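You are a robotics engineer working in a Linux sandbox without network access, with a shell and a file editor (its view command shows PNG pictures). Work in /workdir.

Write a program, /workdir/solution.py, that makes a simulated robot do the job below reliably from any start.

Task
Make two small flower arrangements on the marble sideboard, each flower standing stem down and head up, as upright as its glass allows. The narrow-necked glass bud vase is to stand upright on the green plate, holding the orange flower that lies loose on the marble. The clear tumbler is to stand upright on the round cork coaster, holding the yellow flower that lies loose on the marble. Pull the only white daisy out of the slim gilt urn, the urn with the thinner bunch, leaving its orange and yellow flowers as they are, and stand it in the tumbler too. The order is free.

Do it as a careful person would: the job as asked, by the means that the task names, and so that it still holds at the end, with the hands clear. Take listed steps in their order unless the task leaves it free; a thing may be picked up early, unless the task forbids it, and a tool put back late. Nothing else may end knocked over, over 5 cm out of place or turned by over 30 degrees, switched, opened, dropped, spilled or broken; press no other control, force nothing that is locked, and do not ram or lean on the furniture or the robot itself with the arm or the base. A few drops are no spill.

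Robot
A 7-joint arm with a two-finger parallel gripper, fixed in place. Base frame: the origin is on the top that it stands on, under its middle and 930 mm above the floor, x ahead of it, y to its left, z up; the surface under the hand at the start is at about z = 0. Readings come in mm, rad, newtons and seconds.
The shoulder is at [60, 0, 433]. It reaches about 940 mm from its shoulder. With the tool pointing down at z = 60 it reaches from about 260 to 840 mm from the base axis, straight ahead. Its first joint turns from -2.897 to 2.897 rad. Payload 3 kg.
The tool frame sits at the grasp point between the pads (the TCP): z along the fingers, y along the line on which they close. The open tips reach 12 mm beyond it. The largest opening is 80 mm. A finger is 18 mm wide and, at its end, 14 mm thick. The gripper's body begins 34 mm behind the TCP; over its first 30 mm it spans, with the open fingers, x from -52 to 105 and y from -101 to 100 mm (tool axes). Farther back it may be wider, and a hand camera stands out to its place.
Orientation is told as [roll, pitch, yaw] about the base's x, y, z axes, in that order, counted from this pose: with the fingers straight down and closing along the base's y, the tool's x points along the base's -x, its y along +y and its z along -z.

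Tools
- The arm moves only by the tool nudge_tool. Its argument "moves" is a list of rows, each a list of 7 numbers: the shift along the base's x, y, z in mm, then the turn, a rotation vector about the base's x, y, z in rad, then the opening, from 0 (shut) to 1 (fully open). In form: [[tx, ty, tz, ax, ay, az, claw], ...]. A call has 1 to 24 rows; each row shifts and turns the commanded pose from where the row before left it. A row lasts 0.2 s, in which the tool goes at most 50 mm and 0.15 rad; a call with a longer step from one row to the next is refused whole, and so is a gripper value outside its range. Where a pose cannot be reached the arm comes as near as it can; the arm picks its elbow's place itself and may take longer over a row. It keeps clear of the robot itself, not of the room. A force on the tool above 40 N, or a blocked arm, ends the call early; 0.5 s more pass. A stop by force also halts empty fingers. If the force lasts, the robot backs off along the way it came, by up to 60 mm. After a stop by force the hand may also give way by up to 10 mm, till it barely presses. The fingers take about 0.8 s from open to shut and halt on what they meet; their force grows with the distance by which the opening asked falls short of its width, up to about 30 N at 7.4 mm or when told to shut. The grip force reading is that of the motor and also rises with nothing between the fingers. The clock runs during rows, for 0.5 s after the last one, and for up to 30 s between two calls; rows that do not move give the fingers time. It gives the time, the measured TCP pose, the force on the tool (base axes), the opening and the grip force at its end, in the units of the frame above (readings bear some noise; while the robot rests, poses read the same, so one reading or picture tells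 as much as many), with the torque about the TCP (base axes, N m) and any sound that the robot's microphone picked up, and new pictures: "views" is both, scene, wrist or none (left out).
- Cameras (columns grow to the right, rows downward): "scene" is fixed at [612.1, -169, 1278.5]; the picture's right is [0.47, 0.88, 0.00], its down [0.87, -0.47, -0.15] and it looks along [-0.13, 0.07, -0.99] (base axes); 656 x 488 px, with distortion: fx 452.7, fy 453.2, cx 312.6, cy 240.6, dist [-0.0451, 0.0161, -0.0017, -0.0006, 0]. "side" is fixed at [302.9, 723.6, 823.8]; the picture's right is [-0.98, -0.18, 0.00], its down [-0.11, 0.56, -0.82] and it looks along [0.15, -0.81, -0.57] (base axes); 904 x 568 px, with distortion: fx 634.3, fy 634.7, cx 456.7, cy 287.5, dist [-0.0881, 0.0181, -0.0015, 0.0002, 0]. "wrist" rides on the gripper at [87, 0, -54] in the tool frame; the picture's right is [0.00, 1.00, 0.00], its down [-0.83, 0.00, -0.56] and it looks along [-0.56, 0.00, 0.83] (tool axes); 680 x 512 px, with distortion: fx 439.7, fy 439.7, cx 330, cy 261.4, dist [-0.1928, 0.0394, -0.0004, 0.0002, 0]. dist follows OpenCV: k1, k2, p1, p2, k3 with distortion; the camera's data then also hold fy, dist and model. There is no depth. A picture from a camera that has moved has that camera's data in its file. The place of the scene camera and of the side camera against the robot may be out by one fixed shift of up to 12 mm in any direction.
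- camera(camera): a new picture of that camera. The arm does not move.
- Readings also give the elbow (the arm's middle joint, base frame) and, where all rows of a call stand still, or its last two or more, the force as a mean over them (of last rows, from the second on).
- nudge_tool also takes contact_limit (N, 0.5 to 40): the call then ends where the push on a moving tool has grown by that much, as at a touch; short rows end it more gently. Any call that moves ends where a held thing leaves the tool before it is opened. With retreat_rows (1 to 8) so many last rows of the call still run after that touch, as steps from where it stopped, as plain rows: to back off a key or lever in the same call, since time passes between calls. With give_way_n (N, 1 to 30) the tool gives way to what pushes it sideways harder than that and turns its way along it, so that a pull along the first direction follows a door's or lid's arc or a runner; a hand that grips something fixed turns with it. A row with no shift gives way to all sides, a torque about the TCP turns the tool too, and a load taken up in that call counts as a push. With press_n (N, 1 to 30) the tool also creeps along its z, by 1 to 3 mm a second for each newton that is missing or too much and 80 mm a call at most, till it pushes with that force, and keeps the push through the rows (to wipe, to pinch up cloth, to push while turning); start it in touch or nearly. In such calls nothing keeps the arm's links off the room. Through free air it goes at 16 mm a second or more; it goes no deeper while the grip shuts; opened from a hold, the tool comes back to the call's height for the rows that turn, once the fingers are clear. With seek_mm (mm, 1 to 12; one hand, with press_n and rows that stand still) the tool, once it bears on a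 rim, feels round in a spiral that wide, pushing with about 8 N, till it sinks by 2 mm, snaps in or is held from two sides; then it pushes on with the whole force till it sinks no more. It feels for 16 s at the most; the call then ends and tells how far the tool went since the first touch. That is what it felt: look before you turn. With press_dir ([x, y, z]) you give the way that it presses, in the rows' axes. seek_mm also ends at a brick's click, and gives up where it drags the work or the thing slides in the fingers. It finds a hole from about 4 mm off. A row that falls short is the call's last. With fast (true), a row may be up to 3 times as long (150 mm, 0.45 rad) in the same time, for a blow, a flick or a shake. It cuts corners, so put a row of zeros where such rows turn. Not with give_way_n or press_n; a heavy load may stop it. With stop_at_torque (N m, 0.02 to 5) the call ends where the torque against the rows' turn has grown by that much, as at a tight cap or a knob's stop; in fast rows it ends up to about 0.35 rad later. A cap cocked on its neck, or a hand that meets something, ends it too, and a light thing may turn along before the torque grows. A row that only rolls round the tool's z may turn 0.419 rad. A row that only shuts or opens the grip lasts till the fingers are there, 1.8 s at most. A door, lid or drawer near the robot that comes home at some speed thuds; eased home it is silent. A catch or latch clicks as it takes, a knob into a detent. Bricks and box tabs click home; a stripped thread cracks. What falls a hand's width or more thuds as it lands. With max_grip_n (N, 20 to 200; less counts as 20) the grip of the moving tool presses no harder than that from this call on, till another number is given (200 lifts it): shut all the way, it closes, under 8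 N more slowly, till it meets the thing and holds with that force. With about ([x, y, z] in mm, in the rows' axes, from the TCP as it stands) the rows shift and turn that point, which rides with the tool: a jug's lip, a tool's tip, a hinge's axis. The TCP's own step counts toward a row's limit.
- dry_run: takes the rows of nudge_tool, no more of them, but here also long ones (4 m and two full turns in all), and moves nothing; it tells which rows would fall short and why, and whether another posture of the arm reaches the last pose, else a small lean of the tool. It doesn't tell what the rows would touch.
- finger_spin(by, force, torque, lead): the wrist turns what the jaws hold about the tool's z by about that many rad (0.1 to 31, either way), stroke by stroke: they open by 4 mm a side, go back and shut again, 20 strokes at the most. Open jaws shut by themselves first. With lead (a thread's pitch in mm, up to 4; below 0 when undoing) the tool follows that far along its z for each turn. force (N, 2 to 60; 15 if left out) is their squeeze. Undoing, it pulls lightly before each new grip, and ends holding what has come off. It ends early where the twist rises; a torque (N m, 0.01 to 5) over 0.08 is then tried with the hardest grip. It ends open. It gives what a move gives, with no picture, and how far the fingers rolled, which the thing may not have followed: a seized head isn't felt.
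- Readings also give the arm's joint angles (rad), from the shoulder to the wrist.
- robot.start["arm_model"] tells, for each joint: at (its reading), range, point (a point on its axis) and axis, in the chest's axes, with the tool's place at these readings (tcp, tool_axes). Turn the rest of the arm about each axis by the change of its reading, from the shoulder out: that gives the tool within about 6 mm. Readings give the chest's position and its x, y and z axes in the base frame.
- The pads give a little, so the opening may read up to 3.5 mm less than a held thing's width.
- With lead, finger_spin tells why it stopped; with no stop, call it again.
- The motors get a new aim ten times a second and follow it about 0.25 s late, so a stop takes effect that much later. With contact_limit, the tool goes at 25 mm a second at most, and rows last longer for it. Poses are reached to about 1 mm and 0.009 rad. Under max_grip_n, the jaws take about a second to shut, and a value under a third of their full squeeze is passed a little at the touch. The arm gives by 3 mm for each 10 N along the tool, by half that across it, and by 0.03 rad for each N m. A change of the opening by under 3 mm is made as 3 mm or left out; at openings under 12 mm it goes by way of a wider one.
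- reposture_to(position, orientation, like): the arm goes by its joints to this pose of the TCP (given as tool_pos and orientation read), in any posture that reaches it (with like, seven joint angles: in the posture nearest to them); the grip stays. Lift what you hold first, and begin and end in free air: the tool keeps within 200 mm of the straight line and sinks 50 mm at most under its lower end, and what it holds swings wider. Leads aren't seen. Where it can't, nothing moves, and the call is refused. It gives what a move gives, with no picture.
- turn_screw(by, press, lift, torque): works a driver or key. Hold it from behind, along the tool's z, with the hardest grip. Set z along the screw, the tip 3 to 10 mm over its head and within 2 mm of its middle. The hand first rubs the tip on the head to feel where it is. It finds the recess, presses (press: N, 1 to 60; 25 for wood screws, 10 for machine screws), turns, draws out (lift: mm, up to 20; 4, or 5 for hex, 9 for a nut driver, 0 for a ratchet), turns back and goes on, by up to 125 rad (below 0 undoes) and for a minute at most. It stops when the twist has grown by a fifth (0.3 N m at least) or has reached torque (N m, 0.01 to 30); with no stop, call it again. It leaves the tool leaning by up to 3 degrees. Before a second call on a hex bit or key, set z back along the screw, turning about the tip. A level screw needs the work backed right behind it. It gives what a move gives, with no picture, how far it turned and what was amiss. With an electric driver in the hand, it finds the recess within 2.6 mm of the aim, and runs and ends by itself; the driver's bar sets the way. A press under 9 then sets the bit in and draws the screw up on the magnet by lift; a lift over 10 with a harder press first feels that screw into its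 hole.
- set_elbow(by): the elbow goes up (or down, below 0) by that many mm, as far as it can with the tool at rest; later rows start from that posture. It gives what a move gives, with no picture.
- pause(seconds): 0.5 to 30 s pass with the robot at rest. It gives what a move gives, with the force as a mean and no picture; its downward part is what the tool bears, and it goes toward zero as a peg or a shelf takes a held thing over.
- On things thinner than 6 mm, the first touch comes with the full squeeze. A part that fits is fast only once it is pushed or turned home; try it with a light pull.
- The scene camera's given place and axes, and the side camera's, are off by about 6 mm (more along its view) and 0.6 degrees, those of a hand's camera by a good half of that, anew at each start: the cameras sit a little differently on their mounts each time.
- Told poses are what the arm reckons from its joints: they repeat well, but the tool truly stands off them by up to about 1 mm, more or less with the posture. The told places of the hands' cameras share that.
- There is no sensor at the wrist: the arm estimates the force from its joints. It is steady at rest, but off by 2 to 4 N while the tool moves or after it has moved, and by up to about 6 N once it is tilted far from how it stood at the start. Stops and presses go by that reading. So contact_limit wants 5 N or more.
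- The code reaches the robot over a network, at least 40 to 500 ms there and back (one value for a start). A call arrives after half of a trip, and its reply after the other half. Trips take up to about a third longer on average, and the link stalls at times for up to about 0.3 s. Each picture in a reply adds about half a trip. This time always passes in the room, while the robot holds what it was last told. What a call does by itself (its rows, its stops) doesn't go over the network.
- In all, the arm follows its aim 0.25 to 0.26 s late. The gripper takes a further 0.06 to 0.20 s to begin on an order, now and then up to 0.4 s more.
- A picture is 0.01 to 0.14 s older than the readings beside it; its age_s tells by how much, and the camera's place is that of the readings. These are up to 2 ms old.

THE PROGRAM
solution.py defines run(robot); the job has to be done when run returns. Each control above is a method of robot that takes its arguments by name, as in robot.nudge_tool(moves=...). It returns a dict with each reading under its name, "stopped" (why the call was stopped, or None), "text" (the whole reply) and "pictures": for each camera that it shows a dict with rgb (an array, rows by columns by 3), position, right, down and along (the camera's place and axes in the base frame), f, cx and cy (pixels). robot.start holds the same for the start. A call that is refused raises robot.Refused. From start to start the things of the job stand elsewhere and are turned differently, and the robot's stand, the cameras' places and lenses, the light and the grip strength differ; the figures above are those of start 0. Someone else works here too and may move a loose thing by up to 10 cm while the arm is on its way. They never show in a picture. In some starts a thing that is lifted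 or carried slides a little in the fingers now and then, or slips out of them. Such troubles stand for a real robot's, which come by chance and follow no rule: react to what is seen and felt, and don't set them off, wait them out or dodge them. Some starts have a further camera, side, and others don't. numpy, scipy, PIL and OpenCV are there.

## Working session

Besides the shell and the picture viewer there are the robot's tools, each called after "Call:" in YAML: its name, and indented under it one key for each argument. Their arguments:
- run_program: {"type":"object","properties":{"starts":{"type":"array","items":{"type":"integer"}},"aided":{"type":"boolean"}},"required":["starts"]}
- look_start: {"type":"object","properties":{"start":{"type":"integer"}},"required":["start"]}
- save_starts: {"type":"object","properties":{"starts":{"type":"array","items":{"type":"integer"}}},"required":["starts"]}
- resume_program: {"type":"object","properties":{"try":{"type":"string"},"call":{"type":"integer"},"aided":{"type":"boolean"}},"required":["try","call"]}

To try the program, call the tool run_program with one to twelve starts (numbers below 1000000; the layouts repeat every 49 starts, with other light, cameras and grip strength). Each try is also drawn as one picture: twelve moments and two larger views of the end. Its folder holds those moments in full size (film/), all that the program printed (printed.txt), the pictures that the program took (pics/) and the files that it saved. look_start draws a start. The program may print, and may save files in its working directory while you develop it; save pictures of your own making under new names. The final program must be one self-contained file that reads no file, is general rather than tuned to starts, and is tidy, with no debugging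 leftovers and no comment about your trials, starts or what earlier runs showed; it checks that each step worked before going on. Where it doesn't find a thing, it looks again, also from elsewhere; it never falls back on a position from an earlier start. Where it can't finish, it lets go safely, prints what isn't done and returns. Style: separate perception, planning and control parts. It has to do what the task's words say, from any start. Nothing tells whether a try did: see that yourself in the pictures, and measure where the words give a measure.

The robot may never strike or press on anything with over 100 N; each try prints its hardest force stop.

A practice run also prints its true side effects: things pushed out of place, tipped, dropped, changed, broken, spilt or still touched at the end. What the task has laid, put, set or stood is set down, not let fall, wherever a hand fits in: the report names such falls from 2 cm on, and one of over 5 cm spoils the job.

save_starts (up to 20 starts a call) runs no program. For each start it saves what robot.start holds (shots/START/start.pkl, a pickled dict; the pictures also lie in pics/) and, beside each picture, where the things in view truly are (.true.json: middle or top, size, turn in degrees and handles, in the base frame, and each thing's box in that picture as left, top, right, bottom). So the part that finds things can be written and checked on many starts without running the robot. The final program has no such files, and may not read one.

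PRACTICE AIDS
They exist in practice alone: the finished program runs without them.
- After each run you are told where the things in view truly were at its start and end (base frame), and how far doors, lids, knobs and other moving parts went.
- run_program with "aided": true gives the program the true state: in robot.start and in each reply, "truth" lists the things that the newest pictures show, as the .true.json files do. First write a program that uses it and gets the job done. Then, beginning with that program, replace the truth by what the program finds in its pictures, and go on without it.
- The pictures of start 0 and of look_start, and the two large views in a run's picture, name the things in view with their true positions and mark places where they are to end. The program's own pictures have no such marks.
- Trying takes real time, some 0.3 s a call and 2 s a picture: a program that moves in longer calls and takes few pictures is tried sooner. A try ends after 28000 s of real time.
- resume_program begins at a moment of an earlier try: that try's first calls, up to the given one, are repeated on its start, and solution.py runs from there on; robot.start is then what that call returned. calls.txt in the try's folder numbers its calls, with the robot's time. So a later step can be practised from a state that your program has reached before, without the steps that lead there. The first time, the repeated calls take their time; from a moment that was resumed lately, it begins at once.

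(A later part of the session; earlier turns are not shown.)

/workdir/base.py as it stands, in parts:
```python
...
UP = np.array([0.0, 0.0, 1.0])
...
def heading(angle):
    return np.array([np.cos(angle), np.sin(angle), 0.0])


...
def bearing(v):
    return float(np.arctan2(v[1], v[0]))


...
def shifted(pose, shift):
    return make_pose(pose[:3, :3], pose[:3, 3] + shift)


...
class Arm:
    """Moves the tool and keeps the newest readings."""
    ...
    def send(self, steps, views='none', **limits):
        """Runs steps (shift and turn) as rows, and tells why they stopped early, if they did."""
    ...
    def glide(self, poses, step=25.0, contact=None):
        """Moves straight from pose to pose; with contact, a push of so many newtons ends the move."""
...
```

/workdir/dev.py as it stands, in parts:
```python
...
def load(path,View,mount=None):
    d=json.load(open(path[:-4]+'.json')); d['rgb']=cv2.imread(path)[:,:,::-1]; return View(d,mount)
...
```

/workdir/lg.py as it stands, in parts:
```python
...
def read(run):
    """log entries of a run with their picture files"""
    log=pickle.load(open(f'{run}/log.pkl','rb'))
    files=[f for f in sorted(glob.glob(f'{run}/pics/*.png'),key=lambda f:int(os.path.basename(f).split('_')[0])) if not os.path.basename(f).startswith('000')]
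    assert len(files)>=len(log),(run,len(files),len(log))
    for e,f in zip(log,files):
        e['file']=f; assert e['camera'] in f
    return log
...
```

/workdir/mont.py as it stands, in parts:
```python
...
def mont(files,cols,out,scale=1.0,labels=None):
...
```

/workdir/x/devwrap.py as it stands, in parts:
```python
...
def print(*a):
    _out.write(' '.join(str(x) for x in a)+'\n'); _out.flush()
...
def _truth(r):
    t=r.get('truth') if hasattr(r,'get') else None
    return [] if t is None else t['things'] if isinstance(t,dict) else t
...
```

```bash
cd /workdir && sed -n 135,200p runs/054_start132/calls.txt | cut -c1-260; cat mont.py | head -30; cat src/36_moves.py
```

```text
135 239.4 s reposture_to
136 240.2 s nudge_tool
137 245.7 s nudge_tool
138 246.5 s nudge_tool
139 248.1 s nudge_tool
140 248.8 s nudge_tool
141 251.2 s nudge_tool
142 253.6 s nudge_tool
143 254.4 s nudge_tool
144 256.8 s nudge_tool
145 262.2 s nudge_tool
146 263.9 s nudge_tool
147 265.5 s reposture_to
148 267.4 s reposture_to
149 269.4 s reposture_to
150 270.1 s nudge_tool
151 273.5 s reposture_to
152 276.8 s reposture_to
153 277.5 s nudge_tool
154 280.6 s reposture_to
155 282.4 s reposture_to
156 283.4 s nudge_tool
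157 287.5 s reposture_to
158 288.3 s nudge_tool
159 292.1 s reposture_to
160 294.2 s reposture_to
161 296.3 s reposture_to
162 297.1 s nudge_tool
163 297.9 s nudge_tool
164 299.9 s reposture_to
165 301.4 s nudge_tool
166 304.1 s reposture_to
167 304.9 s nudge_tool
168 307.9 s reposture_to
169 310.8 s reposture_to
170 311.5 s nudge_tool
171 314.3 s reposture_to
172 315.1 s nudge_tool
173 318.3 s reposture_to
174 319.0 s nudge_tool
175 321.8 s reposture_to
176 322.6 s nudge_tool
177 326.0 s reposture_to
178 329.3 s reposture_to
179 330.0 s nudge_tool
180 332.3 s nudge_tool
181 334.2 s reposture_to
182 335.0 s nudge_tool
183 338.8 s reposture_to
184 339.6 s nudge_tool
185 343.2 s reposture_to
186 343.9 s nudge_tool
187 347.6 s reposture_to
188 348.4 s nudge_tool
189 351.9 s reposture_to
190 352.7 s nudge_tool
191 355.6 s reposture_to
192 356.4 s nudge_tool
193 358.9 s reposture_to
194 359.7 s nudge_tool
195 362.8 s reposture_to
196 363.5 s nudge_tool
197 366.0 s reposture_to
198 368.3 s reposture_to
199 369.0 s nudge_tool
200 372.3 s reposture_to
import sys,cv2,numpy as np
def mont(files,cols,out,scale=1.0,labels=None):
    ims=[cv2.imread(f) if isinstance(f,str) else f for f in files]
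    ims=[cv2.resize(i,None,fx=scale,fy=scale,interpolation=cv2.INTER_AREA if scale<1 else cv2.INTER_CUBIC) for i in ims]
    h=max(i.shape[0] for i in ims);w=max(i.shape[1] for i in ims)
    rows=(len(ims)+cols-1)//cols
    M=np.zeros((rows*h,cols*w,3),np.uint8)
    for k,i in enumerate(ims):
        r,c=divmod(k,cols);M[r*h:r*h+i.shape[0],c*w:c*w+i.shape[1]]=i
        if labels: cv2.putText(M,str(labels[k]),(c*w+5,r*h+18),0,0.6,(255,0,255),2)
    cv2.imwrite(out,M)
if __name__=='__main__':
    mont(sys.argv[4:],int(sys.argv[2]),sys.argv[1],float(sys.argv[3]),[f.split('/')[-1][:-4] if 'shots' not in f else f.split('/')[1] for f in sys.argv[4:]])
# =============================================================================
# Planning: where to look from
# =============================================================================

CAMERA_AT, CAMERA_ALONG = np.array([86.7, 0.0, -53.7]), unit([-0.562, 0.0, 0.827])
AROUND = np.radians(np.arange(0, 360, 15))
SIGHT_PAST_FINGERS, SIGHT_PAST_BLOOM = 0.12, 0.39    # how far above the picture's middle to aim


def camera_pose(eye, along, right, raised=SIGHT_PAST_FINGERS):
    """The tool pose that puts the wrist camera at a point, sighting along a direction."""
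    axes = tool_axes(along, right) @ tool_axes(turn(CLOSING, raised) @ CAMERA_ALONG, CLOSING).T
    return make_pose(axes, eye - axes @ CAMERA_AT)


def lookout_pose(azimuth):
    """A pose high and close to the robot's own axis, from which it sees as far as it can reach."""
    return camera_pose(heading(azimuth) * 280 + UP * 800, leaning(azimuth, 0.42), heading(azimuth), 0.15)


def look_options(layout, target, distance, hand, tilts, ignore=(), unlike=(), raised=SIGHT_PAST_FINGERS):
    """Poses from which the wrist camera sees a target with bare marble behind it.

    Sights like those of some earlier views are avoided; things to ignore may be in the way of the sight.
    """
    room, sight_room = room_of(layout), room_of(layout, [*ignore, PLATE, COASTER])
    options = []
    for tilt, tilt_cost in tilts:
        for azimuth in AROUND[::2] if tilt else AROUND[:1]:
            along = leaning(azimuth, tilt)
            eye, ground = target - along * distance, target + along * target[2] / np.cos(tilt)
            if eye @ layout.marble.along < 60:
                continue
            line = np.linspace(eye, ground, 30)
            gap = min(sight_room.distance(line).min(), stand_distance(line).min() + 20)
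            cost = tilt_cost + 3 * np.clip(1 - gap / 60, 0, 2) ** 2 + 3 * (not layout.marble.holds(ground, 30))
            cost += sum(8 * max(1 - angle_between(along, target - view.eye) / 0.7, 0) for view in unlike)
            for roll in AROUND[::3]:
                right = turn(along, roll) @ heading(azimuth + np.pi / 2)
                pose = camera_pose(eye, along, right, raised)
                same_roll = sum(0.5 * (1 + right @ view.pose[:3, 0]) for view in unlike[-2:])
                options.append(Manoeuvre([Leg(pose, room, hand)], cost + same_roll + 0.3 * (1 + pose[2, 2])))
    return options


# =============================================================================
# Planning: moving a glass
# =============================================================================

APPROACH_OPENING = {VASE: 64.0, TUMBLER: 36.0}
SPINS = np.radians([0, 25, -25, 50, -50, 80, -80, 110, -110, 145, -145])
HOOK_DEPTH, HOOK_PULL = 16.0, 22.0      # how far a finger reaches past the tumbler's rim, and then draws it


@dataclass
class Grip:
    """The poses by which the open hand comes to shut on a glass, and the one in which it would hold it upright."""
    poses: list
    opening: float
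    upright: np.ndarray
    cost: float
    push: float = 0.0   # what the hand may feel on its way in, in newtons


def pinch(axes, point):
    """The tool pose with some axes that has the middle of its pads at a point."""
    return make_pose(axes, point - axes[:, 2] * PAD_MIDDLE)


def glass_approach(glass, grip):
    """The two poses by which the open hand comes to a grip, and leaves it."""
    if glass is VASE:
        return shifted(grip, -grip[:3, 2] * 50 + UP * 20), shifted(grip, -grip[:3, 2] * 25)
    return shifted(grip, -grip[:3, 2] * 30 + UP * 40), shifted(grip, UP * 30)


def on_wall(foot, axes, outward):
    """The tool pose, near some axes, that holds the tumbler's wall on one side."""
    axes = turn(np.cross(UP, outward), TUMBLER_TAPER) @ axes
    return pinch(axes, foot + outward * (TUMBLER.radius - 1.6) + UP * (TUMBLER.height - 11))


def plain_grips(glass, foot):
    """Grips on the vase's neck or the tumbler's wall, tilted so that the camera keeps looking down on the rim."""
    for azimuth, tilt in product(AROUND, np.radians([0, 15, 25, 35, 45, 55] + [68, 80] * (glass is VASE))):
        axes = tool_axes(leaning(azimuth, tilt), heading(azimuth - np.pi / 2))
        on_neck = pinch(axes, foot + UP * (glass.height - 20))
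        for pose in [on_neck] if glass is VASE else [on_wall(foot, axes, side * axes[:, 1]) for side in (1, -1)]:
            yield Grip([*glass_approach(glass, pose), pose], APPROACH_OPENING[glass], pose, 1.2 * (tilt - 0.2) ** 2)


def hooking_grips(foot):
    """Grips on a far-off tumbler: a finger hooks the near rim and tips the glass into the wide open hand.

    At the very end of the arm's reach the finger stops short at first, and slides deeper as it draws.
    """
    asides, tilts = np.radians([0, 12, -12, 24, -24]), np.radians([38, 44])
    for aside, tilt, side, short in product(asides, tilts, (1, -1), (0.0, 6.0, 11.0)):
        azimuth = bearing(foot - SHOULDER) + aside
        away, along = heading(azimuth), leaning(azimuth, tilt)
        axes = tool_axes(along, away * side)
        rim = foot + UP * TUMBLER.height - away * (TUMBLER.radius - 3.0)
        hook = make_pose(axes, rim - axes[:, 1] * side * FULL_OPENING / 2 + along * (HOOK_DEPTH - TIP_REACH))
        way_in = [shifted(hook, shift - along * short) for shift in (UP * 60 - away * 25, UP * 35, 0.0)]
        upright = on_wall(foot, tool_axes(-UP, away * side), -away)
        yield Grip([*way_in, shifted(hook, -away * HOOK_PULL)], FULL_OPENING, upright, 4.0 + short / 4, push=8.0)


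def glass_picks(layout, glass, goal):
    """Legs: those of a grip, and the glass lifted."""
    foot, contents = layout.places[glass], layout.kinds_in(glass)
    whole_room, room, free_room = room_of(layout), room_of(layout, [glass]), room_of(layout, [glass, *contents])
    lean, options = turn_between(UP, layout.leans.get(glass, UP)), []
    for grip in [*plain_grips(glass, foot), *(hooking_grips(foot) if glass is TUMBLER and not contents else ())]:
        grip.poses = [turned_about(pose, lean, foot + UP * glass.height) for pose in grip.poses]
        open_hand, full_hand = Hand(grip.opening), Hand(20.0, glass_load(layout, glass, grip.upright), near_top=True)
        at_goal = min(spin_cost(spin) + stretch_cost(greatest_bend(carried(grip.upright, foot, goal, spin)))
                      for spin in SPINS)
        legs = [Leg(pose, room if k else whole_room, open_hand) for k, pose in enumerate(grip.poses)]
        lifted = Leg(shifted(grip.poses[-1], UP * 20), free_room, full_hand)
        options.append(Manoeuvre(legs + [lifted], grip.cost + at_goal / 2, grip))
    return options


def spin_cost(spin):
    return 0.15 * spin ** 2


def carried(pose, foot, place, spin):
    """The tool's pose once the foot of the glass that it holds is at a place, spun about the upright."""
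    return shifted(turned_about(pose, about_z(spin), foot), place - foot)


def glass_carries(layout, glass, held, load, pose, goal):
    """Ways to carry a glass upright to a goal, best low and over bare marble; held is its frame in the tool frame.

    Some first draw it back, from afar or from under a bunch.
    The last four legs: over the goal, set down, and two by which the open hand leaves.
    """
    carrying, setting, leaving = Hand(20.0, load, near_top=True), Hand(20.0), Hand(APPROACH_OPENING[glass])
    aloft = [glass, *layout.kinds_in(glass)]
    room, low_room = room_of(layout, aloft), room_of(layout, [*aloft, PLATE, COASTER])
    clutter = room_of(layout, [*aloft, SUPPORT[glass]])
    axis, foot = (pose @ held)[:3, 2:].T
    upright, across = turned_about(pose, turn_between(axis, UP), foot), unit(np.cross(goal - foot, UP))
    options = []
    for spin in SPINS:
        down = carried(upright, foot, goal, spin)
        far, near = glass_approach(glass, down)
        ending = [Leg(down, room, setting), Leg(near, room, leaving), Leg(far, room, leaving)]
        if not np.isfinite(least_cost(Manoeuvre(ending))):
            continue
        for height, detour, drawn in product((40.0, 80.0, 125.0, 185.0), (0, 70, -70, 140, -140), (0, 50, 170)):
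            start, end = at_height(foot - heading(bearing(pose[:3, 2])) * drawn, height), at_height(goal, height)
            middle = (start + end) / 2 + across * detour
            route = [start, (start + middle) / 2, middle, (middle + end) / 2, end]
            legs = [Leg(carried(upright, foot, place, spin * k / 4), room if drawn and not k else low_room, carrying)
                    for k, place in enumerate(route)]
            cost = spin_cost(spin) + (height - 40) / 25 + (abs(detour) + drawn) / 150
            below = np.linspace([foot, *route[:-1]], route, 4) * [1, 1, 0] + UP * 10
            cost += 5 * (not layout.marble.holds(middle, 60)) + 8 * np.mean(clutter.distance(below) < 45)
            options.append(Manoeuvre([Leg(pose, low_room, setting)] + legs + ending, cost))
    return options


def held_frame(grip, foot):
    """The frame of a glass in that of the tool that holds it."""
    return np.linalg.inv(shifted(grip.upright, -foot))


def plan_glass_pick(layout, glass, goal, now, failed=()):
    """The pick from which a glass can best be carried to a goal."""
    def carry(pick):
        held, load = held_frame(pick.note, layout.places[glass]), glass_load(layout, glass, pick.note.upright)
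        return cheapest(glass_carries(layout, glass, held, load, pick.poses[-1], goal), pick.last_joints, stay=True)
    return best_with_sequel(ranked(shunning(glass_picks(layout, glass, goal), failed), now, 16), carry)


# =============================================================================
# Planning: moving a flower
# =============================================================================

STEM_OPENING = 32.0
OPEN_TIPS = np.array([(x, side * (STEM_OPENING / 2 + 14), TIP_REACH) for x in (-9, 9) for side in (-1, 1)])
DAISY_HOLD_IN_URN = 218.0
HOVER = 4.0     # the height of a stem's tip over a glass's floor while it is moved sideways


@dataclass(frozen=True)
class Seat:
    """How a flower is brought to rest in its glass. Radii count towards the wall that it leans on."""
    tip_radius: float
    lean: float
    way_in: tuple       # the tip's radius above the glass, low in it, and before the last slow stretch


# The straight yellow flower stays up by the tumbler's wall if no gap is left there: it is eased a little beyond it.
# The daisy's bent stem is steady only across the tumbler, with its tip in the floor's far corner and its bend down.
SEATS = {ORANGE: Seat(0.0, 0.0, (0.0, 0.0, 0.0)),
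         YELLOW: Seat(33.7, 0.055, (12.0, 20.0, 27.0)),
         DAISY: Seat(-30.5, 0.68, (-4.0, -25.0, -29.0))}
AS_PICKED = Flower.pointing(YELLOW, [-YELLOW.hold, 0, PAD_MIDDLE], heading(0), UP).frame


@dataclass
class Stance:
    """A flower as it is to stand, and the way from its glass's axis to the wall that it rests on."""
    flower: Flower
    out: np.ndarray
    cost: float = 0.0


def stem_picks(layout, flower):
    """Picks of a flower that lies, or leans in a glass, with the camera on the side of its head.

    Legs: before the stem, at it, and two by which the flower comes free of the marble or the glass.
    """
    glass, stem = layout.holder_of(flower), flower.upper_axis
    room, hand = room_of(layout, [flower.kind]), Hand(STEM_OPENING, near_top=glass is None)
    square = tool_axes(-np.cross(stem, np.cross(UP, stem)), np.cross(stem, UP))
    rolls = np.radians([0, 12, -12, 24, -24]) if glass is None else wrap(AROUND)
    options = []
    for pitch in np.radians([0, 10, -10, 20]):
        for roll in rolls:
            for nearer in (0.0, 10.0):
                axes = turn(stem, roll) @ turn(square[:, 1], -pitch) @ square
                grip = pinch(axes, flower.at(flower.kind.hold - nearer))
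                tips = to_base(grip, OPEN_TIPS)
                raised = max((layout.surface(tips) + 2.0 - tips[:, 2]).max(), 0.0)
                if raised > 5.0:
                    continue
                grip = shifted(grip, -axes[:, 2] * raised)
                full = Hand(5.0, NO_LOAD if glass else flower_load(flower.in_frame(grip)), near_top=True)
                loose = shifted(grip, flower.axis * 22 + UP * 6 if glass else UP * 35)
                free = shifted(loose, UP * (glass.depth if glass else 35))
                legs = [Leg(shifted(grip, -axes[:, 2] * 70), room, hand), Leg(grip, room, hand),
                        Leg(loose, room, hand), Leg(free, room, full)]
                cost = 12 * pitch ** 2 + (8 if glass is None else 1) * roll ** 2 + nearer / 10 + raised / 3
                options.append(Manoeuvre(legs, cost))
    return options


def urn_picks(layout, daisy):
    """Picks of the daisy's stem from over the middle of the bunch, with the camera on top.

    Legs: before the stem, at it, drawn out of the holder, above the bunch.
    """
    room, hand = room_of(layout, [DAISY]), Hand(STEM_OPENING)
    options = []
    for aside in np.radians([0, 8, -8, 16, -16, 25, -25]):
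        azimuth = bearing(daisy.frame[:3, 0]) + aside
        for pitch in np.radians([30, 34, 38, 42]):
            along = leaning(azimuth, np.pi / 2 - pitch)
            grip = pinch(tool_axes(along, np.cross(along, daisy.upper_axis)), daisy.at(DAISY_HOLD_IN_URN))
            lifts = [HOLDER_TOP - HOLDER_FLOOR + 15, BUNCH_TOP - HOLDER_FLOOR + 25]
            shifts = [UP * 14 - heading(azimuth) * 35, 0.0] + [UP * lift for lift in lifts]
            legs = [Leg(shifted(grip, shift), room, hand) for shift in shifts]
            options.append(Manoeuvre(legs, 3 * aside ** 2 + 6 * (pitch - np.radians(30))))
    return options


def plan_flower_pick(layout, flower, now, failed=()):
    picks = urn_picks if layout.holder_of(flower) is SLIM_URN else stem_picks
    return cheapest(shunning(picks(layout, flower), failed), now)


def realigned(poses, old, new):
    """Poses that were planned round one estimate of a flower, moved to another."""
    hold = old.at(old.kind.hold)
    matrix, shift = turn_between(old.upper_axis, new.upper_axis), new.at(new.kind.hold) - hold
    return [shifted(turned_about(pose, matrix, hold), shift) for pose in poses]


def pinched(held):
    """A flower in the tool frame, once the closing pads have turned and pushed its stem into their plane."""
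    stem = held.upper_axis
    between = held.head + stem * ((UP * PAD_MIDDLE - held.head) @ stem)
    motion = turned_about(np.eye(4), turn_between(stem, stem * [1, 0, 1]), between)
    return held.moved(shifted(motion, -between * [0, 1, 0]))


def crowding(layout, flower):
    """How unwelcome it is that a flower in the tumbler is so near to the other one, or to the vase."""
    low, cost = np.linspace(0, 100, 11), 0.0
    for other in (layout.flowers[kind] for kind in layout.kinds_in(TUMBLER)):
        stems = np.linalg.norm(flower.at(low)[:, None] - other.at(low), axis=-1).min()
        cost += 20 * max(1 - stems / 28, 0) ** 2 + 3 * (max(95 - level_gap(flower.head, other.head), 0) / 20) ** 2
    if layout.knows(VASE):
        cost += 6 * max(1 - level_gap(flower.head, layout.places[VASE]) / 260, 0) ** 2
    return cost + 4 * (not layout.marble.holds(flower.head, 60))


def stances(layout, held):
    """The ways in which a held flower may stand in its glass; the yellow one best with the pads square to the wall."""
    kind, glass, seat = held.kind, GLASS_FOR[held.kind], SEATS[held.kind]
    floor = layout.places[glass] + UP * glass.floor
    fingers = bearing(held.frame[2, :2])
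    found = []
    for azimuth in AROUND:
        out = heading(azimuth)
        tip, axis = floor + out * seat.tip_radius, -leaning(azimuth + np.pi, seat.lean)
        for spin in np.radians([0, 15, -15, 40, -40, 180, 165, -165, 140, -140]) if kind is YELLOW else [fingers]:
            flower = Flower.pointing(kind, tip, axis, heading(azimuth + spin - fingers))
            cost = crowding(layout, flower) if glass is TUMBLER else 0.0
            found.append(Stance(flower, out, cost + 14 * np.sin(spin) ** 2 * (kind is YELLOW)))
    return found


def insertion(layout, held, stance, rooms=None):
    """Legs: the tip above the glass, low in it, hovering over its floor, and at its place."""
    kind, seat = held.kind, SEATS[held.kind]
    room, open_room = rooms or insertion_rooms(layout, kind)
    down = stance.flower.frame @ np.linalg.inv(held.frame)
    above, low, hovering = (shifted(down, stance.out * (radius - seat.tip_radius) + UP * height)
                            for radius, height in zip(seat.way_in, (GLASS_FOR[kind].depth + 24, 14.0, HOVER)))
    full, upper = Hand(5.0, flower_load(held), True), Hand(5.0, flower_load(held, kind.hold))
    legs = [Leg(above, open_room, full), Leg(low, open_room, full), Leg(hovering, room, upper), Leg(down, room, upper)]
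    return Manoeuvre(legs, stance.cost, stance)


def insertion_rooms(layout, kind):
    return room_of(layout, [kind]), room_of(layout, [kind, GLASS_FOR[kind], PLATE, COASTER])


def retreats(layout, kind, pose):
    """Ways for the open hand to leave a flower; the yellow one back and down, from under a head that might sink."""
    room, hand, options = room_of(layout, [kind]), Hand(), []
    back = -pose[:3, 2]
    if kind is not YELLOW:
        clear = shifted(pose, back * 75)
        for rise in (130.0, 90.0, 50.0):
            legs = [Leg(stop, room, hand) for stop in (pose, clear, shifted(clear, UP * rise))]
            options.append(Manoeuvre(legs, (130 - rise) / 60))
        return options
    for sink in (45.0, 25.0, 0.0):
        clear = shifted(pose, heading(bearing(back)) * 75 - UP * sink)
        for aside in (0.0, 0.35, -0.35, 0.7, -0.7):
            for length in (140.0, 100.0, 60.0, 10.0):
                away = shifted(clear, heading(bearing(back) + aside) * length)
                legs = [Leg(stop, room, hand) for stop in (pose, clear, away, shifted(away, UP * (130 + sink)))]
                options.append(Manoeuvre(legs, 2 * aside ** 2 + (45 - sink) / 30 + (140 - length) / 50))
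    return options


def plan_insertion(layout, held, now):
    """The best way to stand a held flower in its glass and to get away; the daisy leaves room for the others."""
    def later(flowers):
        after = replace(layout, flowers=flowers)
        return sum(effort(after, kind, now) for kind in (YELLOW, ORANGE)) / 2 if held.kind is DAISY else 0.0

    def sequel(option):
        retreat = cheapest(retreats(layout, held.kind, option.poses[-1]), option.last_joints, stay=True)
        return retreat and replace(retreat, cost=retreat.cost + later({**layout.flowers, DAISY: option.note.flower}))
    rooms = insertion_rooms(layout, held.kind)
    options = [insertion(layout, held, stance, rooms) for stance in stances(layout, held)]
    count = len(AROUND) if held.kind is DAISY else 10
    return best_with_sequel(ranked(options, now, count), sequel, 0.3 + later(layout.flowers))


def effort(layout, kind, now):
    """What it will cost to pick up a marigold and to stand it in its glass, if that is yet to be done."""
    if not layout.knows(kind) or not layout.knows(GLASS_FOR[kind]) or layout.is_done(kind):
        return 0.0
    others = replace(layout, flowers={other: flower for other, flower in layout.flowers.items() if other is not kind})
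    plans = plan_flower_pick(layout, layout.flowers[kind], now), plan_insertion(others, Flower(kind, AS_PICKED), now)
    return sum(plan.cost if plan else 40.0 for plan in plans)


def lay_downs(layout, held):
    """Ways to lay a held flower on the bare marble. Legs: above its place, at it, the open hand risen."""
    room, full, empty = room_of(layout), Hand(5.0, flower_load(held), near_top=True), Hand(STEM_OPENING)
    in_tool, span = tool_axes(held.head - held.tip, CLOSING), norm(held.head - held.tip)
    options = []
    for tip in Chart.over(layout.marble, 90.0).points.reshape(-1, 3) + UP * STEM_RADIUS:
        for azimuth in AROUND[::3]:
            chord = heading(azimuth) * span + UP * (RESTING_HEAD - STEM_RADIUS)
            if layout.marble.holds([tip, tip + chord], 90).all():
                axes = tool_axes(chord, heading(azimuth - np.pi / 2)) @ in_tool.T
                down = make_pose(axes, tip - axes @ held.tip)
                above = shifted(down, UP * 70)
                options.append(Manoeuvre([Leg(above, room, full), Leg(down, room, full), Leg(above, room, empty)]))
    return options
```

```bash
cd /workdir && ls runs/054_start132/pics | grep png | sed -n 28,60p | tr '\n' ' '; P=runs/054_start132/pics; python3 mont.py /tmp/m.png 3 0.75 $P/135_wrist.png $P/140_wrist.png $P/145_wrist.png $P/149_wrist.png $P/152_wrist.png $P/159_wrist.png 2>&1 | tail -1; ls runs/054_start132/film
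```

```text
111_wrist.png 116_wrist.png 117_wrist.png 120_wrist.png 122_wrist.png 124_wrist.png 127_wrist.png 131_wrist.png 135_wrist.png 140_wrist.png 145_wrist.png 149_wrist.png 152_wrist.png 159_wrist.png 160_wrist.png 167_wrist.png 169_wrist.png 171_wrist.png 175_wrist.png 183_wrist.png 186_wrist.png 190_wrist.png 192_wrist.png 196_wrist.png 197_scene.png 199_wrist.png 201_wrist.png 204_wrist.png 207_wrist.png 209_wrist.png 211_wrist.png 214_wrist.png 218_wrist.png 00_0s.png
01_14s.png
02_40s.png
03_65s.png
04_89s.png
05_117s.png
06_158s.png
07_202s.png
08_254s.png
09_314s.png
10_393s.png
11_486s.png
```

View /workdir/runs/054_start132/film.png

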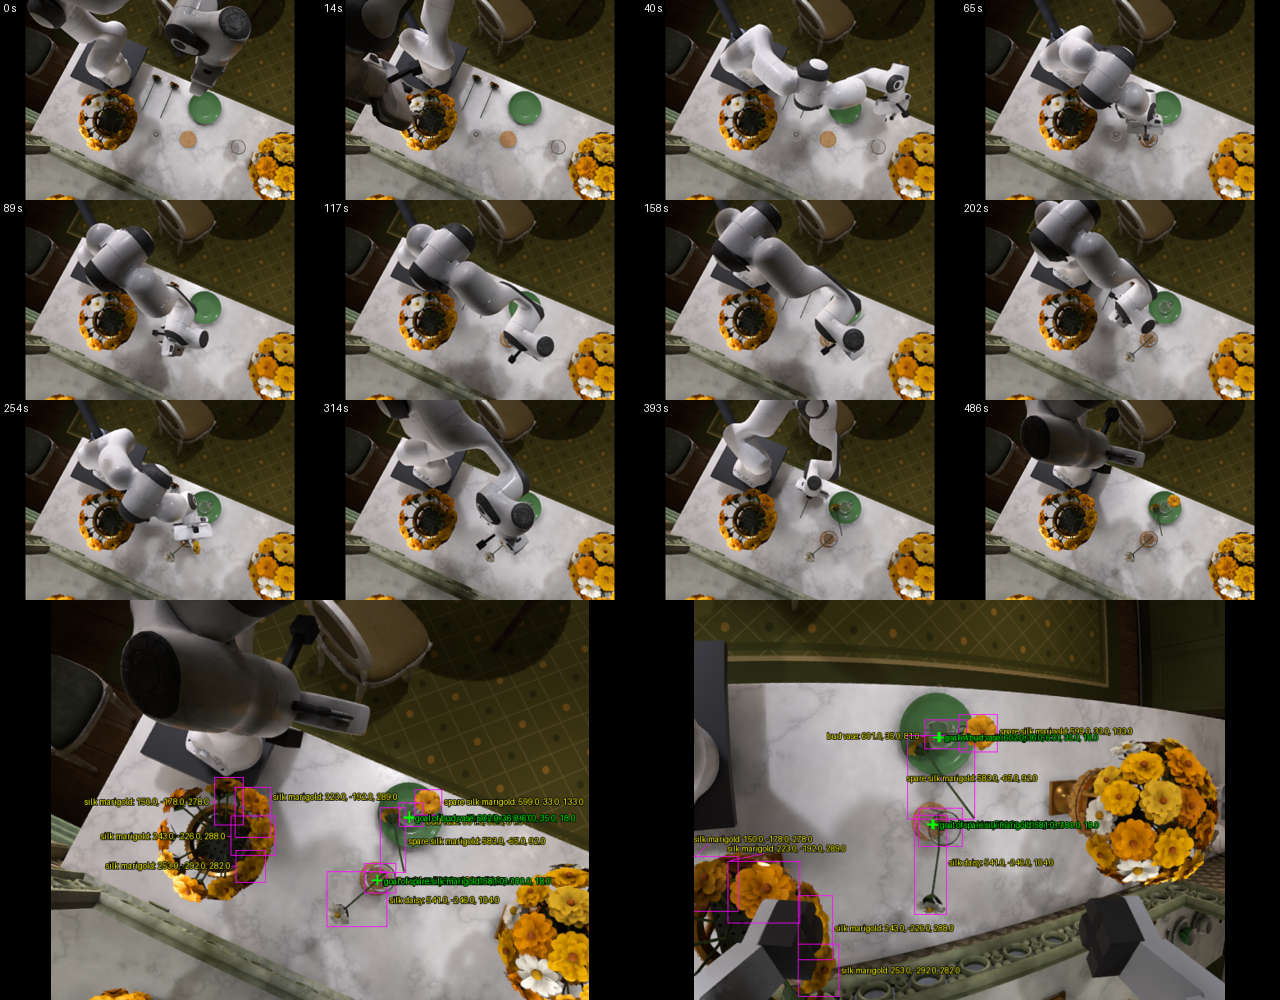

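```bash
cd /workdir && P=runs/054_start132/pics; python3 mont.py /tmp/m.png 3 0.7 $P/122_wrist.png $P/124_wrist.png $P/127_wrist.png $P/131_wrist.png $P/135_wrist.png $P/140_wrist.png; python3 - <<'E'
import pickle,numpy as np
np.set_printoptions(precision=1,suppress=True,linewidth=200)
L=pickle.load(open('runs/054_start132/log.pkl','rb'))
print(type(L),len(L)); print(type(L[0]), L[0].keys() if hasattr(L[0],'keys') else len(L[0]))
E
cat lg.py; cat x/devwrap.py | head -80
```

```text
<class 'list'> 84
<class 'dict'> dict_keys(['label', 'camera', 'pose', 'opening', 'joints', 'things', 't', 'held', 'flower', 'mount', 'marble', 'urns', 'places', 'flowers'])
import pickle,glob,json,numpy as np,cv2,os
def read(run):
    """log entries of a run with their picture files"""
    log=pickle.load(open(f'{run}/log.pkl','rb'))
    files=[f for f in sorted(glob.glob(f'{run}/pics/*.png'),key=lambda f:int(os.path.basename(f).split('_')[0])) if not os.path.basename(f).startswith('000')]
    assert len(files)>=len(log),(run,len(files),len(log))
    for e,f in zip(log,files):
        e['file']=f; assert e['camera'] in f
    return log
def pick(run,*labels):
    L=read(run); return [e for l in labels for e in L if e['label']==l]
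if __name__=='__main__':
    import sys
    from mont import mont
    out,cols,scale=sys.argv[1],int(sys.argv[2]),float(sys.argv[3]); runs=[a for a in sys.argv[4:] if a.startswith('runs/')]; labels=[a for a in sys.argv[4:] if not a.startswith('runs/')]
    es=[e for r in runs for e in pick(r,*labels)]
    mont([e['file'] for e in es],cols,out,scale,[e['file'].split('/')[1][4:]+' '+e['label'] for e in es])


# ---- development logging ----
import pickle, sys, time, traceback
np.set_printoptions(precision=1,suppress=True,linewidth=220)
_out=open('dev.txt','w'); _log=[]; _true={}; _J=[None]
def print(*a):
    _out.write(' '.join(str(x) for x in a)+'\n'); _out.flush()
def _t(): return _J[0].arm.reading['time_s']
def _truth(r):
    t=r.get('truth') if hasattr(r,'get') else None
    return [] if t is None else t['things'] if isinstance(t,dict) else t
_KEEP=('bud vase','tumbler','side plate','coaster','silk daisy','spare silk marigold')
_pic=Arm.picture
def _picture(self,camera):
    p=_pic(self,camera); f=sys._getframe(2); names=[]
    while f and f.f_code.co_name not in('_attempt','run'): names.append(f.f_code.co_name); f=f.f_back
    names=[n for n in names if n not in('attempt','wrapped')]
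    if _J[0] is None: _J[0]=sys._getframe(1).f_locals['self']
    j=_J[0]; th=[t for t in _truth(self.reading) if t['name'] in _KEEP]
    _log.append(dict(label=f'{len(_log)} '+'<'.join(names[:2]),camera=camera,pose=self.pose,opening=self.opening,joints=self.joints,things=th,t=_t(),
        held=j.layout.held and j.layout.held.name,flower=None if j.flower is None else j.flower.frame,mount=j.observer.mount.error.copy(),
        marble=j.layout.marble and (j.layout.marble.outward,j.layout.marble.front),urns={k.name:v for k,v in j.layout.urns.items()},places={k.name:v for k,v in j.layout.places.items()},flowers={k.name:v.frame for k,v in j.layout.flowers.items()}))
    print(f'   [{_log[-1]["label"]}] t {_t():.0f} open {self.opening}')
    for t in th:
        if t['name'] in _KEEP[:4] and ('centre' in t or t['name'] in _KEEP[2:4]):
            c=np.array(t.get('centre',t.get('top')),float); old=_true.get(t['name']); _true[t['name']]=c
            if j.layout.held and j.layout.held.name==t['name']: print('      true in hand',to_local(self.pose,c),'tilt',t.get('tilt'))
            elif old is not None and level_gap(old,c)>2.5: print('      CHANGED',t['name'],old,'->',c,t.get('tilt'))
    return p
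Arm.picture=_picture
def _wrap(cls,name,show):
    f=getattr(cls,name)
    def wrapped(self,*a,**k):
        r=f(self,*a,**k); show(self,r,*a,**k); return r
    setattr(cls,name,wrapped)
_N={VASE:'bud vase',TUMBLER:'tumbler',PLATE:'side plate',COASTER:'coaster'}
def _deg(f): return round(np.degrees(angle_between(f.axis,UP)),1)
def _near(p):
    th=[t for t in _log[-1]['things'] if 'silk' in t['name'] and 'centre' in t]
    if not th: return ''
    t=min(th,key=lambda t:norm(t['centre']-p)); return f"true tilt {t.get('tilt')} off {p-t['centre']}"
_wrap(Observer,'spot',lambda s,r,thing,view,reach=0: print('      spot',thing.name,r,s.layout.places[thing],'err',(s.layout.places[thing]-_true[_N[thing]])[:2] if _N[thing] in _true else ''))
_wrap(Observer,'lies_still',lambda s,r,*a: print('      lies_still',r))
_wrap(Observer,'shows_flower',lambda s,r,*a: print('      shows_flower',r))
_wrap(FlowerSearch,'best',lambda s,r,*a: print('      match',s.kind.name,s.holder and s.holder.name,len(s.views),f'{r[1]:.2f} {r[2]:.2f}',*(() if r[0] is None else ('tilt',_deg(r[0]),'tip',r[0].tip-(s.layout.floor_of(s.holder)[0] if s.holder else 0),_near(r[0].at(114.5)) if r[2]>.2 else ''))))
_wrap(HeadTracker,'follow',lambda s,r,*a: print('      track',s.slide*[1,1,57.3,57.3,100],f'{s.matches(a[0],edge_field(a[0],s.held.kind),s.slide[None])[0]:.2f} tilt',r and _deg(r.moved(_J[0].arm.pose)),r and _near(r.moved(_J[0].arm.pose).at(114.5))))
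_wrap(Arm,'touch',lambda s,r,*a: print('      touch',r,'short',round(norm(a[0][:3,3]-s.pose[:3,3]),1),s.reading['stopped'],s.reading['ft_force']))
_wrap(Looker,'begin',lambda s,r,m,what: (m.cost>2.5 or np.abs(s.arm.joints-m.joints).max()>.15) and print('      begin',what,f'cost {m.cost:.1f} posture off {np.abs(s.arm.joints-m.joints).max():.2f}'))
_att=Job.attempt
def _attempt(self,method,thing):
    print(f'{method.__name__} {getattr(thing,"name","")} t {_t():.0f} cpu {time.process_time():.0f} mount {self.observer.mount.error*[1,1,1,57,57,57]}')
    _att(self,method,thing)
Job.attempt=_attempt
def run(robot):
    j=Job(robot)
    try: j.run()
    except Exception: print(traceback.format_exc())
    finally: print('END t',_t()); pickle.dump(_log,open('log.pkl','wb'))
```

View /tmp/m.png

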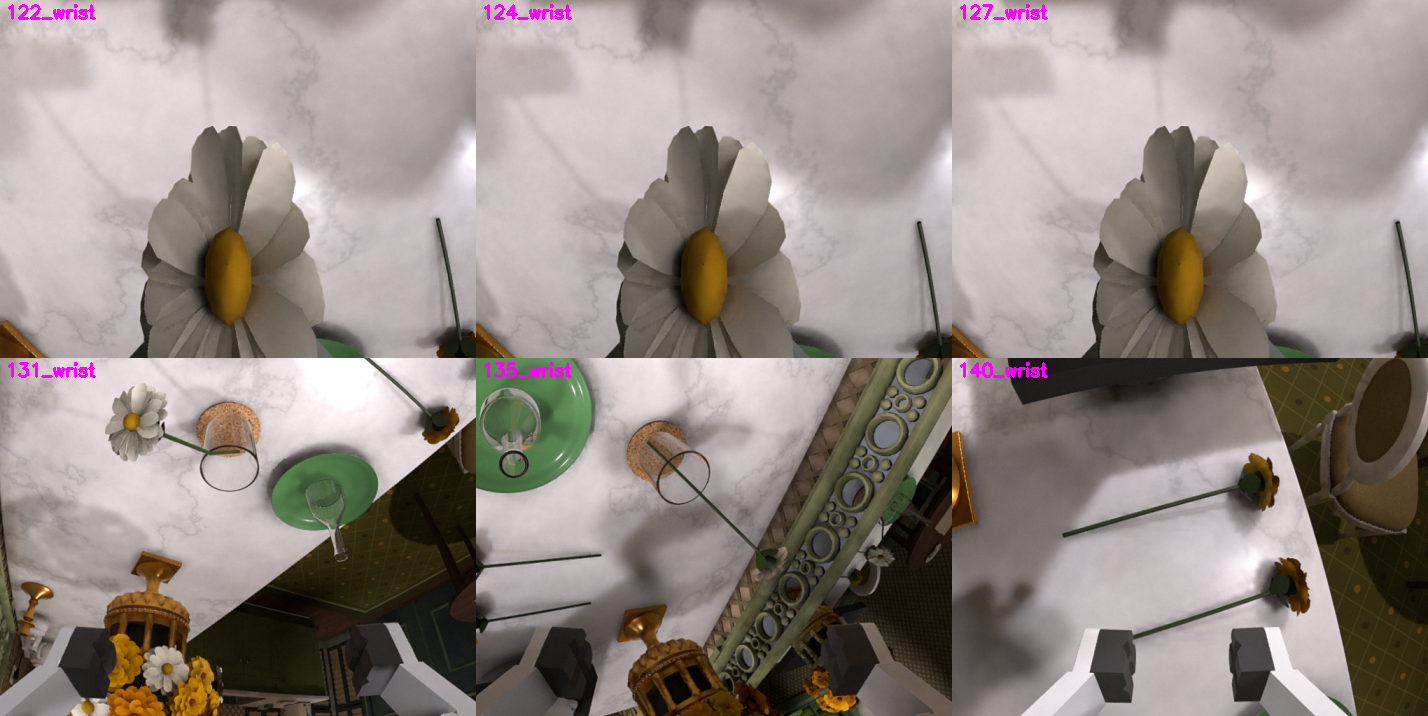

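```bash
cd /workdir && python3 - <<'E'
import lg,numpy as np
from mont import mont
np.set_printoptions(precision=1,suppress=True,linewidth=200)
L=lg.read('runs/054_start132')
es=[L[i] for i in (39,42,43,44,45,46)]
mont([e['file'] for e in es],3,'/tmp/m.png',0.7,[e['label'] for e in es])
for i in (40,41,42,43,44,45):
    e=L[i]; print(e['label'],e['t'],e['pose'][:3,3],'z',e['pose'][:3,2]*100,'y',e['pose'][:3,1]*100)
    for t in e['things']: print('   ',t['name'],t.get('centre',t.get('top')),t.get('tilt'))
    if e['flower'] is not None: print(e['pose']@e['flower']*100)
E
```

```text
40 follow_flower<steer 246.5 [ 592.  -200.5  202.4] z [ 50.  -85.4  14. ] y [-86.3 -50.5   0.6]
    spare silk marigold [380.0, -16.0, 13.0] 85
    bud vase [601.0, 35.0, 18.0] None
    bud vase [601.0, 35.0, 81.0] 0
    side plate [602.0, 36.0, 6.0] None
    tumbler [580.0, -179.0, 52.0] 0
    coaster [581.0, -180.0, 6.0] None
    silk daisy [542.0, -245.0, 104.0] 39
    tumbler [580.0, -179.0, 18.0] None
    spare silk marigold [592.0, -201.0, 146.0] 4
    coaster [581.0, -180.0, 3.0] 0
    silk daisy [912.0, -144.0, 253.0] 1
    side plate [602.0, 36.0, 10.0] 0
[[    58.9     80.7      3.4  58822.4]
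 [   -80.6     59.      -4.5 -19625.5]
 [    -5.6     -0.1     99.8   3127.4]
 [     0.       0.       0.     100. ]]
41 follow_flower<steer 248.8 [ 594.6 -206.9  193.3] z [ 49.8 -85.6  14. ] y [-86.4 -50.3  -0.3]
    spare silk marigold [380.0, -16.0, 13.0] 85
    bud vase [601.0, 35.0, 18.0] None
    bud vase [601.0, 35.0, 81.0] 0
    side plate [602.0, 36.0, 6.0] None
    tumbler [580.0, -179.0, 52.0] 0
    coaster [581.0, -180.0, 6.0] None
    silk daisy [542.0, -245.0, 104.0] 39
    tumbler [580.0, -179.0, 18.0] None
    spare silk marigold [595.0, -207.0, 136.0] 4
    coaster [581.0, -180.0, 3.0] 0
    silk daisy [912.0, -144.0, 253.0] 1
    side plate [602.0, 36.0, 10.0] 0
[[    58.9     80.8      2.6  59221. ]
 [   -80.6     58.9     -4.9 -20192.9]
 [    -5.5      0.8     99.8   2220. ]
 [     0.       0.       0.     100. ]]
42 follow_flower<seat_flower 254.4 [ 598.6 -212.1  187.7] z [ 49.  -86.   14.1] y [-86.9 -49.5  -0.2]
    spare silk marigold [380.0, -16.0, 13.0] 85
    bud vase [601.0, 35.0, 18.0] None
    bud vase [601.0, 35.0, 81.0] 0
    side plate [602.0, 36.0, 6.0] None
    tumbler [581.0, -180.0, 52.0] 0
    coaster [581.0, -180.0, 6.0] None
    silk daisy [542.0, -246.0, 103.0] 39
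    tumbler [581.0, -180.0, 18.0] None
    spare silk marigold [599.0, -212.0, 131.0] 4
    coaster [581.0, -180.0, 3.0] 0
    silk daisy [912.0, -144.0, 253.0] 1
    side plate [602.0, 36.0, 10.0] 0
[[    58.2     81.3      2.4  59653. ]
 [   -81.2     58.2     -4.8 -20749.8]
 [    -5.3      0.8     99.9   1655.9]
 [     0.       0.       0.     100. ]]
43 look<locate 270.1 [615.7   5.2 386.2] z [-32.3 -41.1 -85.2] y [ 70.7  49.4 -50.6]
    spare silk marigold [380.0, -16.0, 13.0] 85
    bud vase [601.0, 35.0, 18.0] None
    bud vase [601.0, 35.0, 81.0] 0
    side plate [602.0, 36.0, 6.0] None
    tumbler [581.0, -180.0, 52.0] 0
    coaster [581.0, -180.0, 6.0] None
    silk daisy [541.0, -246.0, 104.0] 39
    tumbler [581.0, -180.0, 18.0] None
    spare silk marigold [583.0, -65.0, 92.0] 130
    silk daisy [912.0, -144.0, 253.0] 1
    silk daisy [957.0, -47.0, 251.0] 1
44 look<locate 277.5 [ 713.7 -141.8  418.2] z [-23.2 -32.5 -91.7] y [-58.5 -70.6  39.8]
    spare silk marigold [380.0, -16.0, 13.0] 85
    bud vase [601.0, 35.0, 18.0] None
    bud vase [601.0, 35.0, 81.0] 0
    side plate [602.0, 36.0, 6.0] None
    tumbler [581.0, -180.0, 52.0] 0
    coaster [581.0, -180.0, 6.0] None
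    silk daisy [541.0, -246.0, 104.0] 39
    tumbler [581.0, -180.0, 18.0] None
    spare silk marigold [583.0, -65.0, 92.0] 130
    silk daisy [912.0, -144.0, 253.0] 1
45 look<study 283.4 [ 463.2 -214.8  373.2] z [ 31.9  -0.2 -94.8] y [ -0.5 100.   -0.4]
    spare silk marigold [380.0, -16.0, 13.0] 85
    bud vase [601.0, 35.0, 18.0] None
    bud vase [601.0, 35.0, 81.0] 0
    side plate [602.0, 36.0, 6.0] None
    tumbler [581.0, -180.0, 52.0] 0
    coaster [581.0, -180.0, 6.0] None
    silk daisy [541.0, -246.0, 104.0] 39
    tumbler [581.0, -180.0, 18.0] None
    spare silk marigold [583.0, -65.0, 92.0] 130
```

View /tmp/m.png

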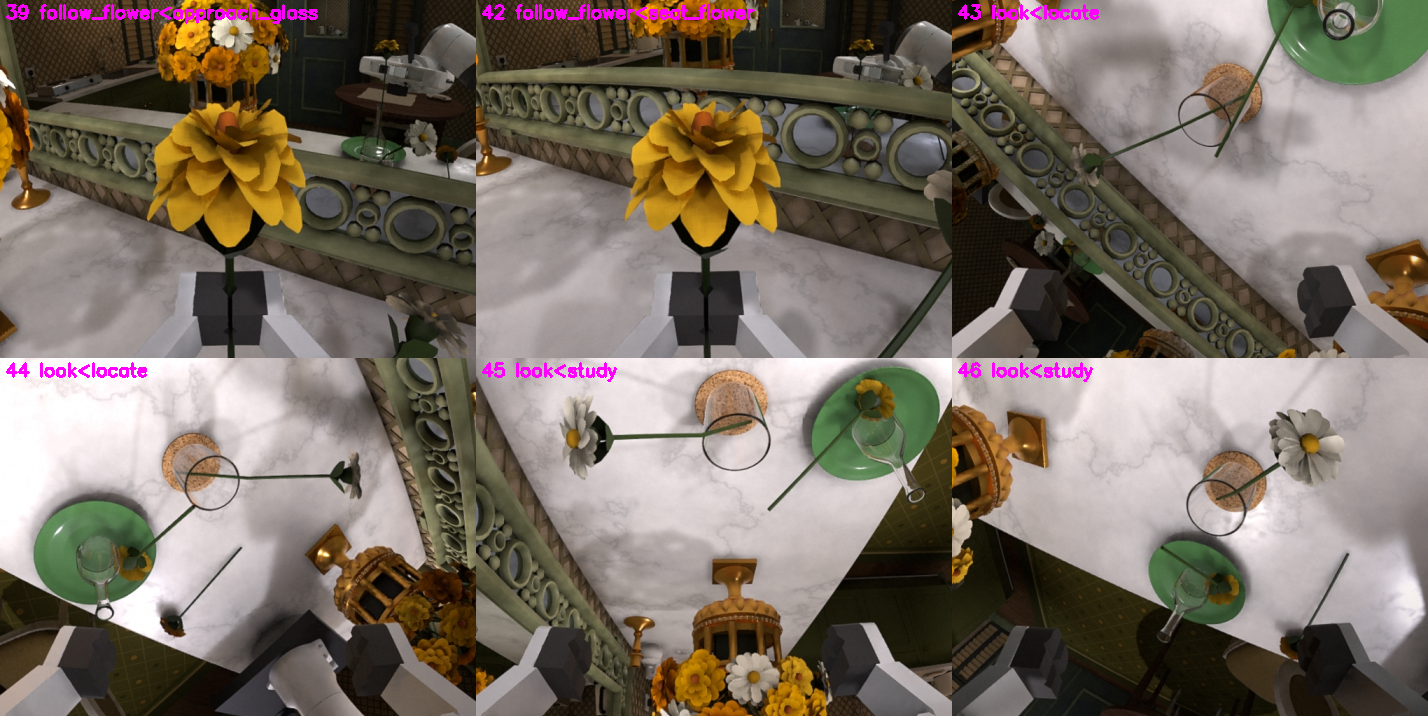

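```bash
cd /workdir && ls x; cat build.sh; cat > x/watch.py <<'E'


def run(robot):
    import builtins
    arm=Arm(robot); arm.asked_opening=0.0
    def tell(label):
        th=[t for t in _truth(arm.reading) if 'marigold' in t['name'] and 'spare' in t['name'] or t['name']=='tumbler' and 'centre' in t and t.get('tilt') is not None]
        builtins.print(label,arm.reading['time_s'],arm.pose[:3,3],arm.opening,arm.reading['ft_force'],[(t['name'][:7],t.get('centre'),t.get('tilt')) for t in th], arm.reading.get('sound'))
    tell('start')
    arm.asked_opening=80.0
    arm.send(np.zeros((3,6)),views='wrist'); tell('opened')
    pose=arm.pose; back=-pose[:3,2]
    for k in range(1,5):
        goal=shifted(pose,(heading(bearing(back))*75-UP*45)*k/4)
        arm.glide([goal],12.0); arm.send(np.zeros((1,6)),views='wrist'); tell(f'back {k}')
    arm.glide([shifted(arm.pose,heading(bearing(back))*60)],12.0); arm.send(np.zeros((1,6)),views='wrist'); tell('away')
E
./build.sh x/watch.py
```

```text
36_with_drag.py
common.py
devwrap.py
e1.py
e2.py
e3.py
e3run.py
e4run.py
e5run.py
e6run.py
early.py
edge.py
far.py
feel.py
hook.py
job0.py
job1.py
peek.py
pushtest.py
seat.py
slip.py
stand.py
tum.py
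wall.py
#!/bin/sh
cd /workdir; cat src/[0-9]*.py > base.py
if [ "$1" = final ]; then cp base.py solution.py; else cat base.py x/devwrap.py $1 > solution.py; fi
python3 -c "import ast;ast.parse(open('solution.py').read())"
```

Call:
resume_program:
  try: "054_start132"
  call: 143
  aided: true

```text
start 132: the program ran to its end; ended at 266 s after 11 calls; force stops 0; side effects: none; picture: runs/055_start132/film.png
truly, at the start (base frame, mm): spare silk marigold middle [380.0, -16.0, 13.0], turned 180.0 degrees; bud vase top [397.0, -235.0, 12.0], turned -133.0 degrees; bud vase middle [397.0, -235.0, 75.0], turned -133.0 degrees; side plate top [602.0, 36.0, 6.0], turned -19.0 degrees; tumbler middle [841.0, -115.0, 46.0], turned -54.0 degrees; coaster top [581.0, -180.0, 6.0], turned -152.0 degrees; silk daisy middle [138.0, -235.0, 319.0], turned -180.0 degrees; tumbler top [841.0, -115.0, 12.0], turned -54.0 degrees; spare silk marigold middle [260.0, -16.0, 13.0], turned 180.0 degrees; silk marigold middle [223.0, -192.0, 289.0], turned -180.0 degrees; silk marigold middle [243.0, -226.0, 288.0], turned 180.0 degrees; silk marigold middle [250.0, -216.0, 251.0], turned 180.0 degrees; silk marigold middle [253.0, -292.0, 282.0], turned -180.0 degrees; silk marigold middle [150.0, -178.0, 278.0], turned 180.0 degrees
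truly, at the end (base frame, mm): spare silk marigold middle [380.0, -16.0, 13.0], turned 180.0 degrees; bud vase top [601.0, 35.0, 18.0], turned 177.0 degrees; bud vase middle [601.0, 35.0, 81.0], turned 177.0 degrees; side plate top [602.0, 36.0, 6.0], turned -19.0 degrees; tumbler middle [581.0, -180.0, 52.0], turned -76.0 degrees; coaster top [581.0, -180.0, 6.0], turned -152.0 degrees; silk daisy middle [541.0, -246.0, 104.0], turned -72.0 degrees; tumbler top [581.0, -180.0, 18.0], turned -76.0 degrees; spare silk marigold middle [598.0, -211.0, 132.0], turned 17.0 degrees; coaster middle [581.0, -180.0, 3.0], turned -152.0 degrees; side plate middle [602.0, 36.0, 10.0], turned -19.0 degrees; silver drawer middle [650.0, -74.0, -116.0], slid to 0.0 (shut 0.0, open 400.0); silk marigold middle [250.0, -216.0, 251.0], turned 180.0 degrees; silk marigold middle [253.0, -261.0, 251.0], turned -180.0 degrees; drawer key middle [640.0, 135.0, -88.0], turned to -0.0 degrees (shut 0.0, open 90.0); silk marigold middle [243.0, -226.0, 288.0], turned 180.0 degrees
truly, parts that move: silver drawer slides from 0 (shut) to 400 (open) mm: 0 at the start, 0 to 0 on the way, 0 at the end; drawer key turns from 0 (shut) to 90 (open) degrees: -0 at the start, -0 to -0 on the way, -0 at the end; silver drawer ring turns from 0 (shut) to 120 (open) degrees: 0 at the start, 0 to 0 on the way, 0 at the end
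start 254.6 [ 598.5 -212.6  187.8] 1.4 [-2.0, -2.8, -0.6] [('spare s', [380.0, -16.0, 13.0], 85), ('tumbler', [581.0, -180.0, 52.0], 0), ('spare s', [599.0, -212.0, 131.0], 4)] None
opened 256.6 [ 598.4 -212.7  187.5] 79.6 [-2.1, -2.9, -2.2] [('spare s', [380.0, -16.0, 13.0], 85), ('tumbler', [581.0, -180.0, 52.0], 0), ('spare s', [598.0, -211.0, 132.0], 3)] None
back 1 258.4 [ 588.5 -196.3  176.7] 79.6 [-2.1, -4.4, -1.0] [('spare s', [380.0, -16.0, 13.0], 85), ('tumbler', [581.0, -180.0, 52.0], 0), ('spare s', [598.0, -211.0, 132.0], 3)] None
back 2 260.1 [ 579.8 -180.4  165.1] 79.6 [-2.0, -4.1, -1.6] [('spare s', [380.0, -16.0, 13.0], 85), ('tumbler', [581.0, -180.0, 52.0], 0), ('spare s', [598.0, -211.0, 132.0], 3)] None
back 3 261.9 [ 570.6 -164.2  153.3] 79.6 [-2.0, -4.4, -1.7] [('spare s', [380.0, -16.0, 13.0], 85), ('tumbler', [581.0, -180.0, 52.0], 0), ('spare s', [598.0, -211.0, 132.0], 3)] None
back 4 263.7 [ 560.6 -146.7  142.5] 79.6 [-2.7, -4.1, -1.2] [('spare s', [380.0, -16.0, 13.0], 85), ('tumbler', [581.0, -180.0, 52.0], 0), ('spare s', [598.0, -211.0, 132.0], 3)] None
away 266.2 [531.2 -95.2 143. ] 79.6 [-2.1, -3.4, -2.1] [('spare s', [380.0, -16.0, 13.0], 85), ('tumbler', [581.0, -180.0, 52.0], 0), ('spare s', [598.0, -211.0, 132.0], 3)] None
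```

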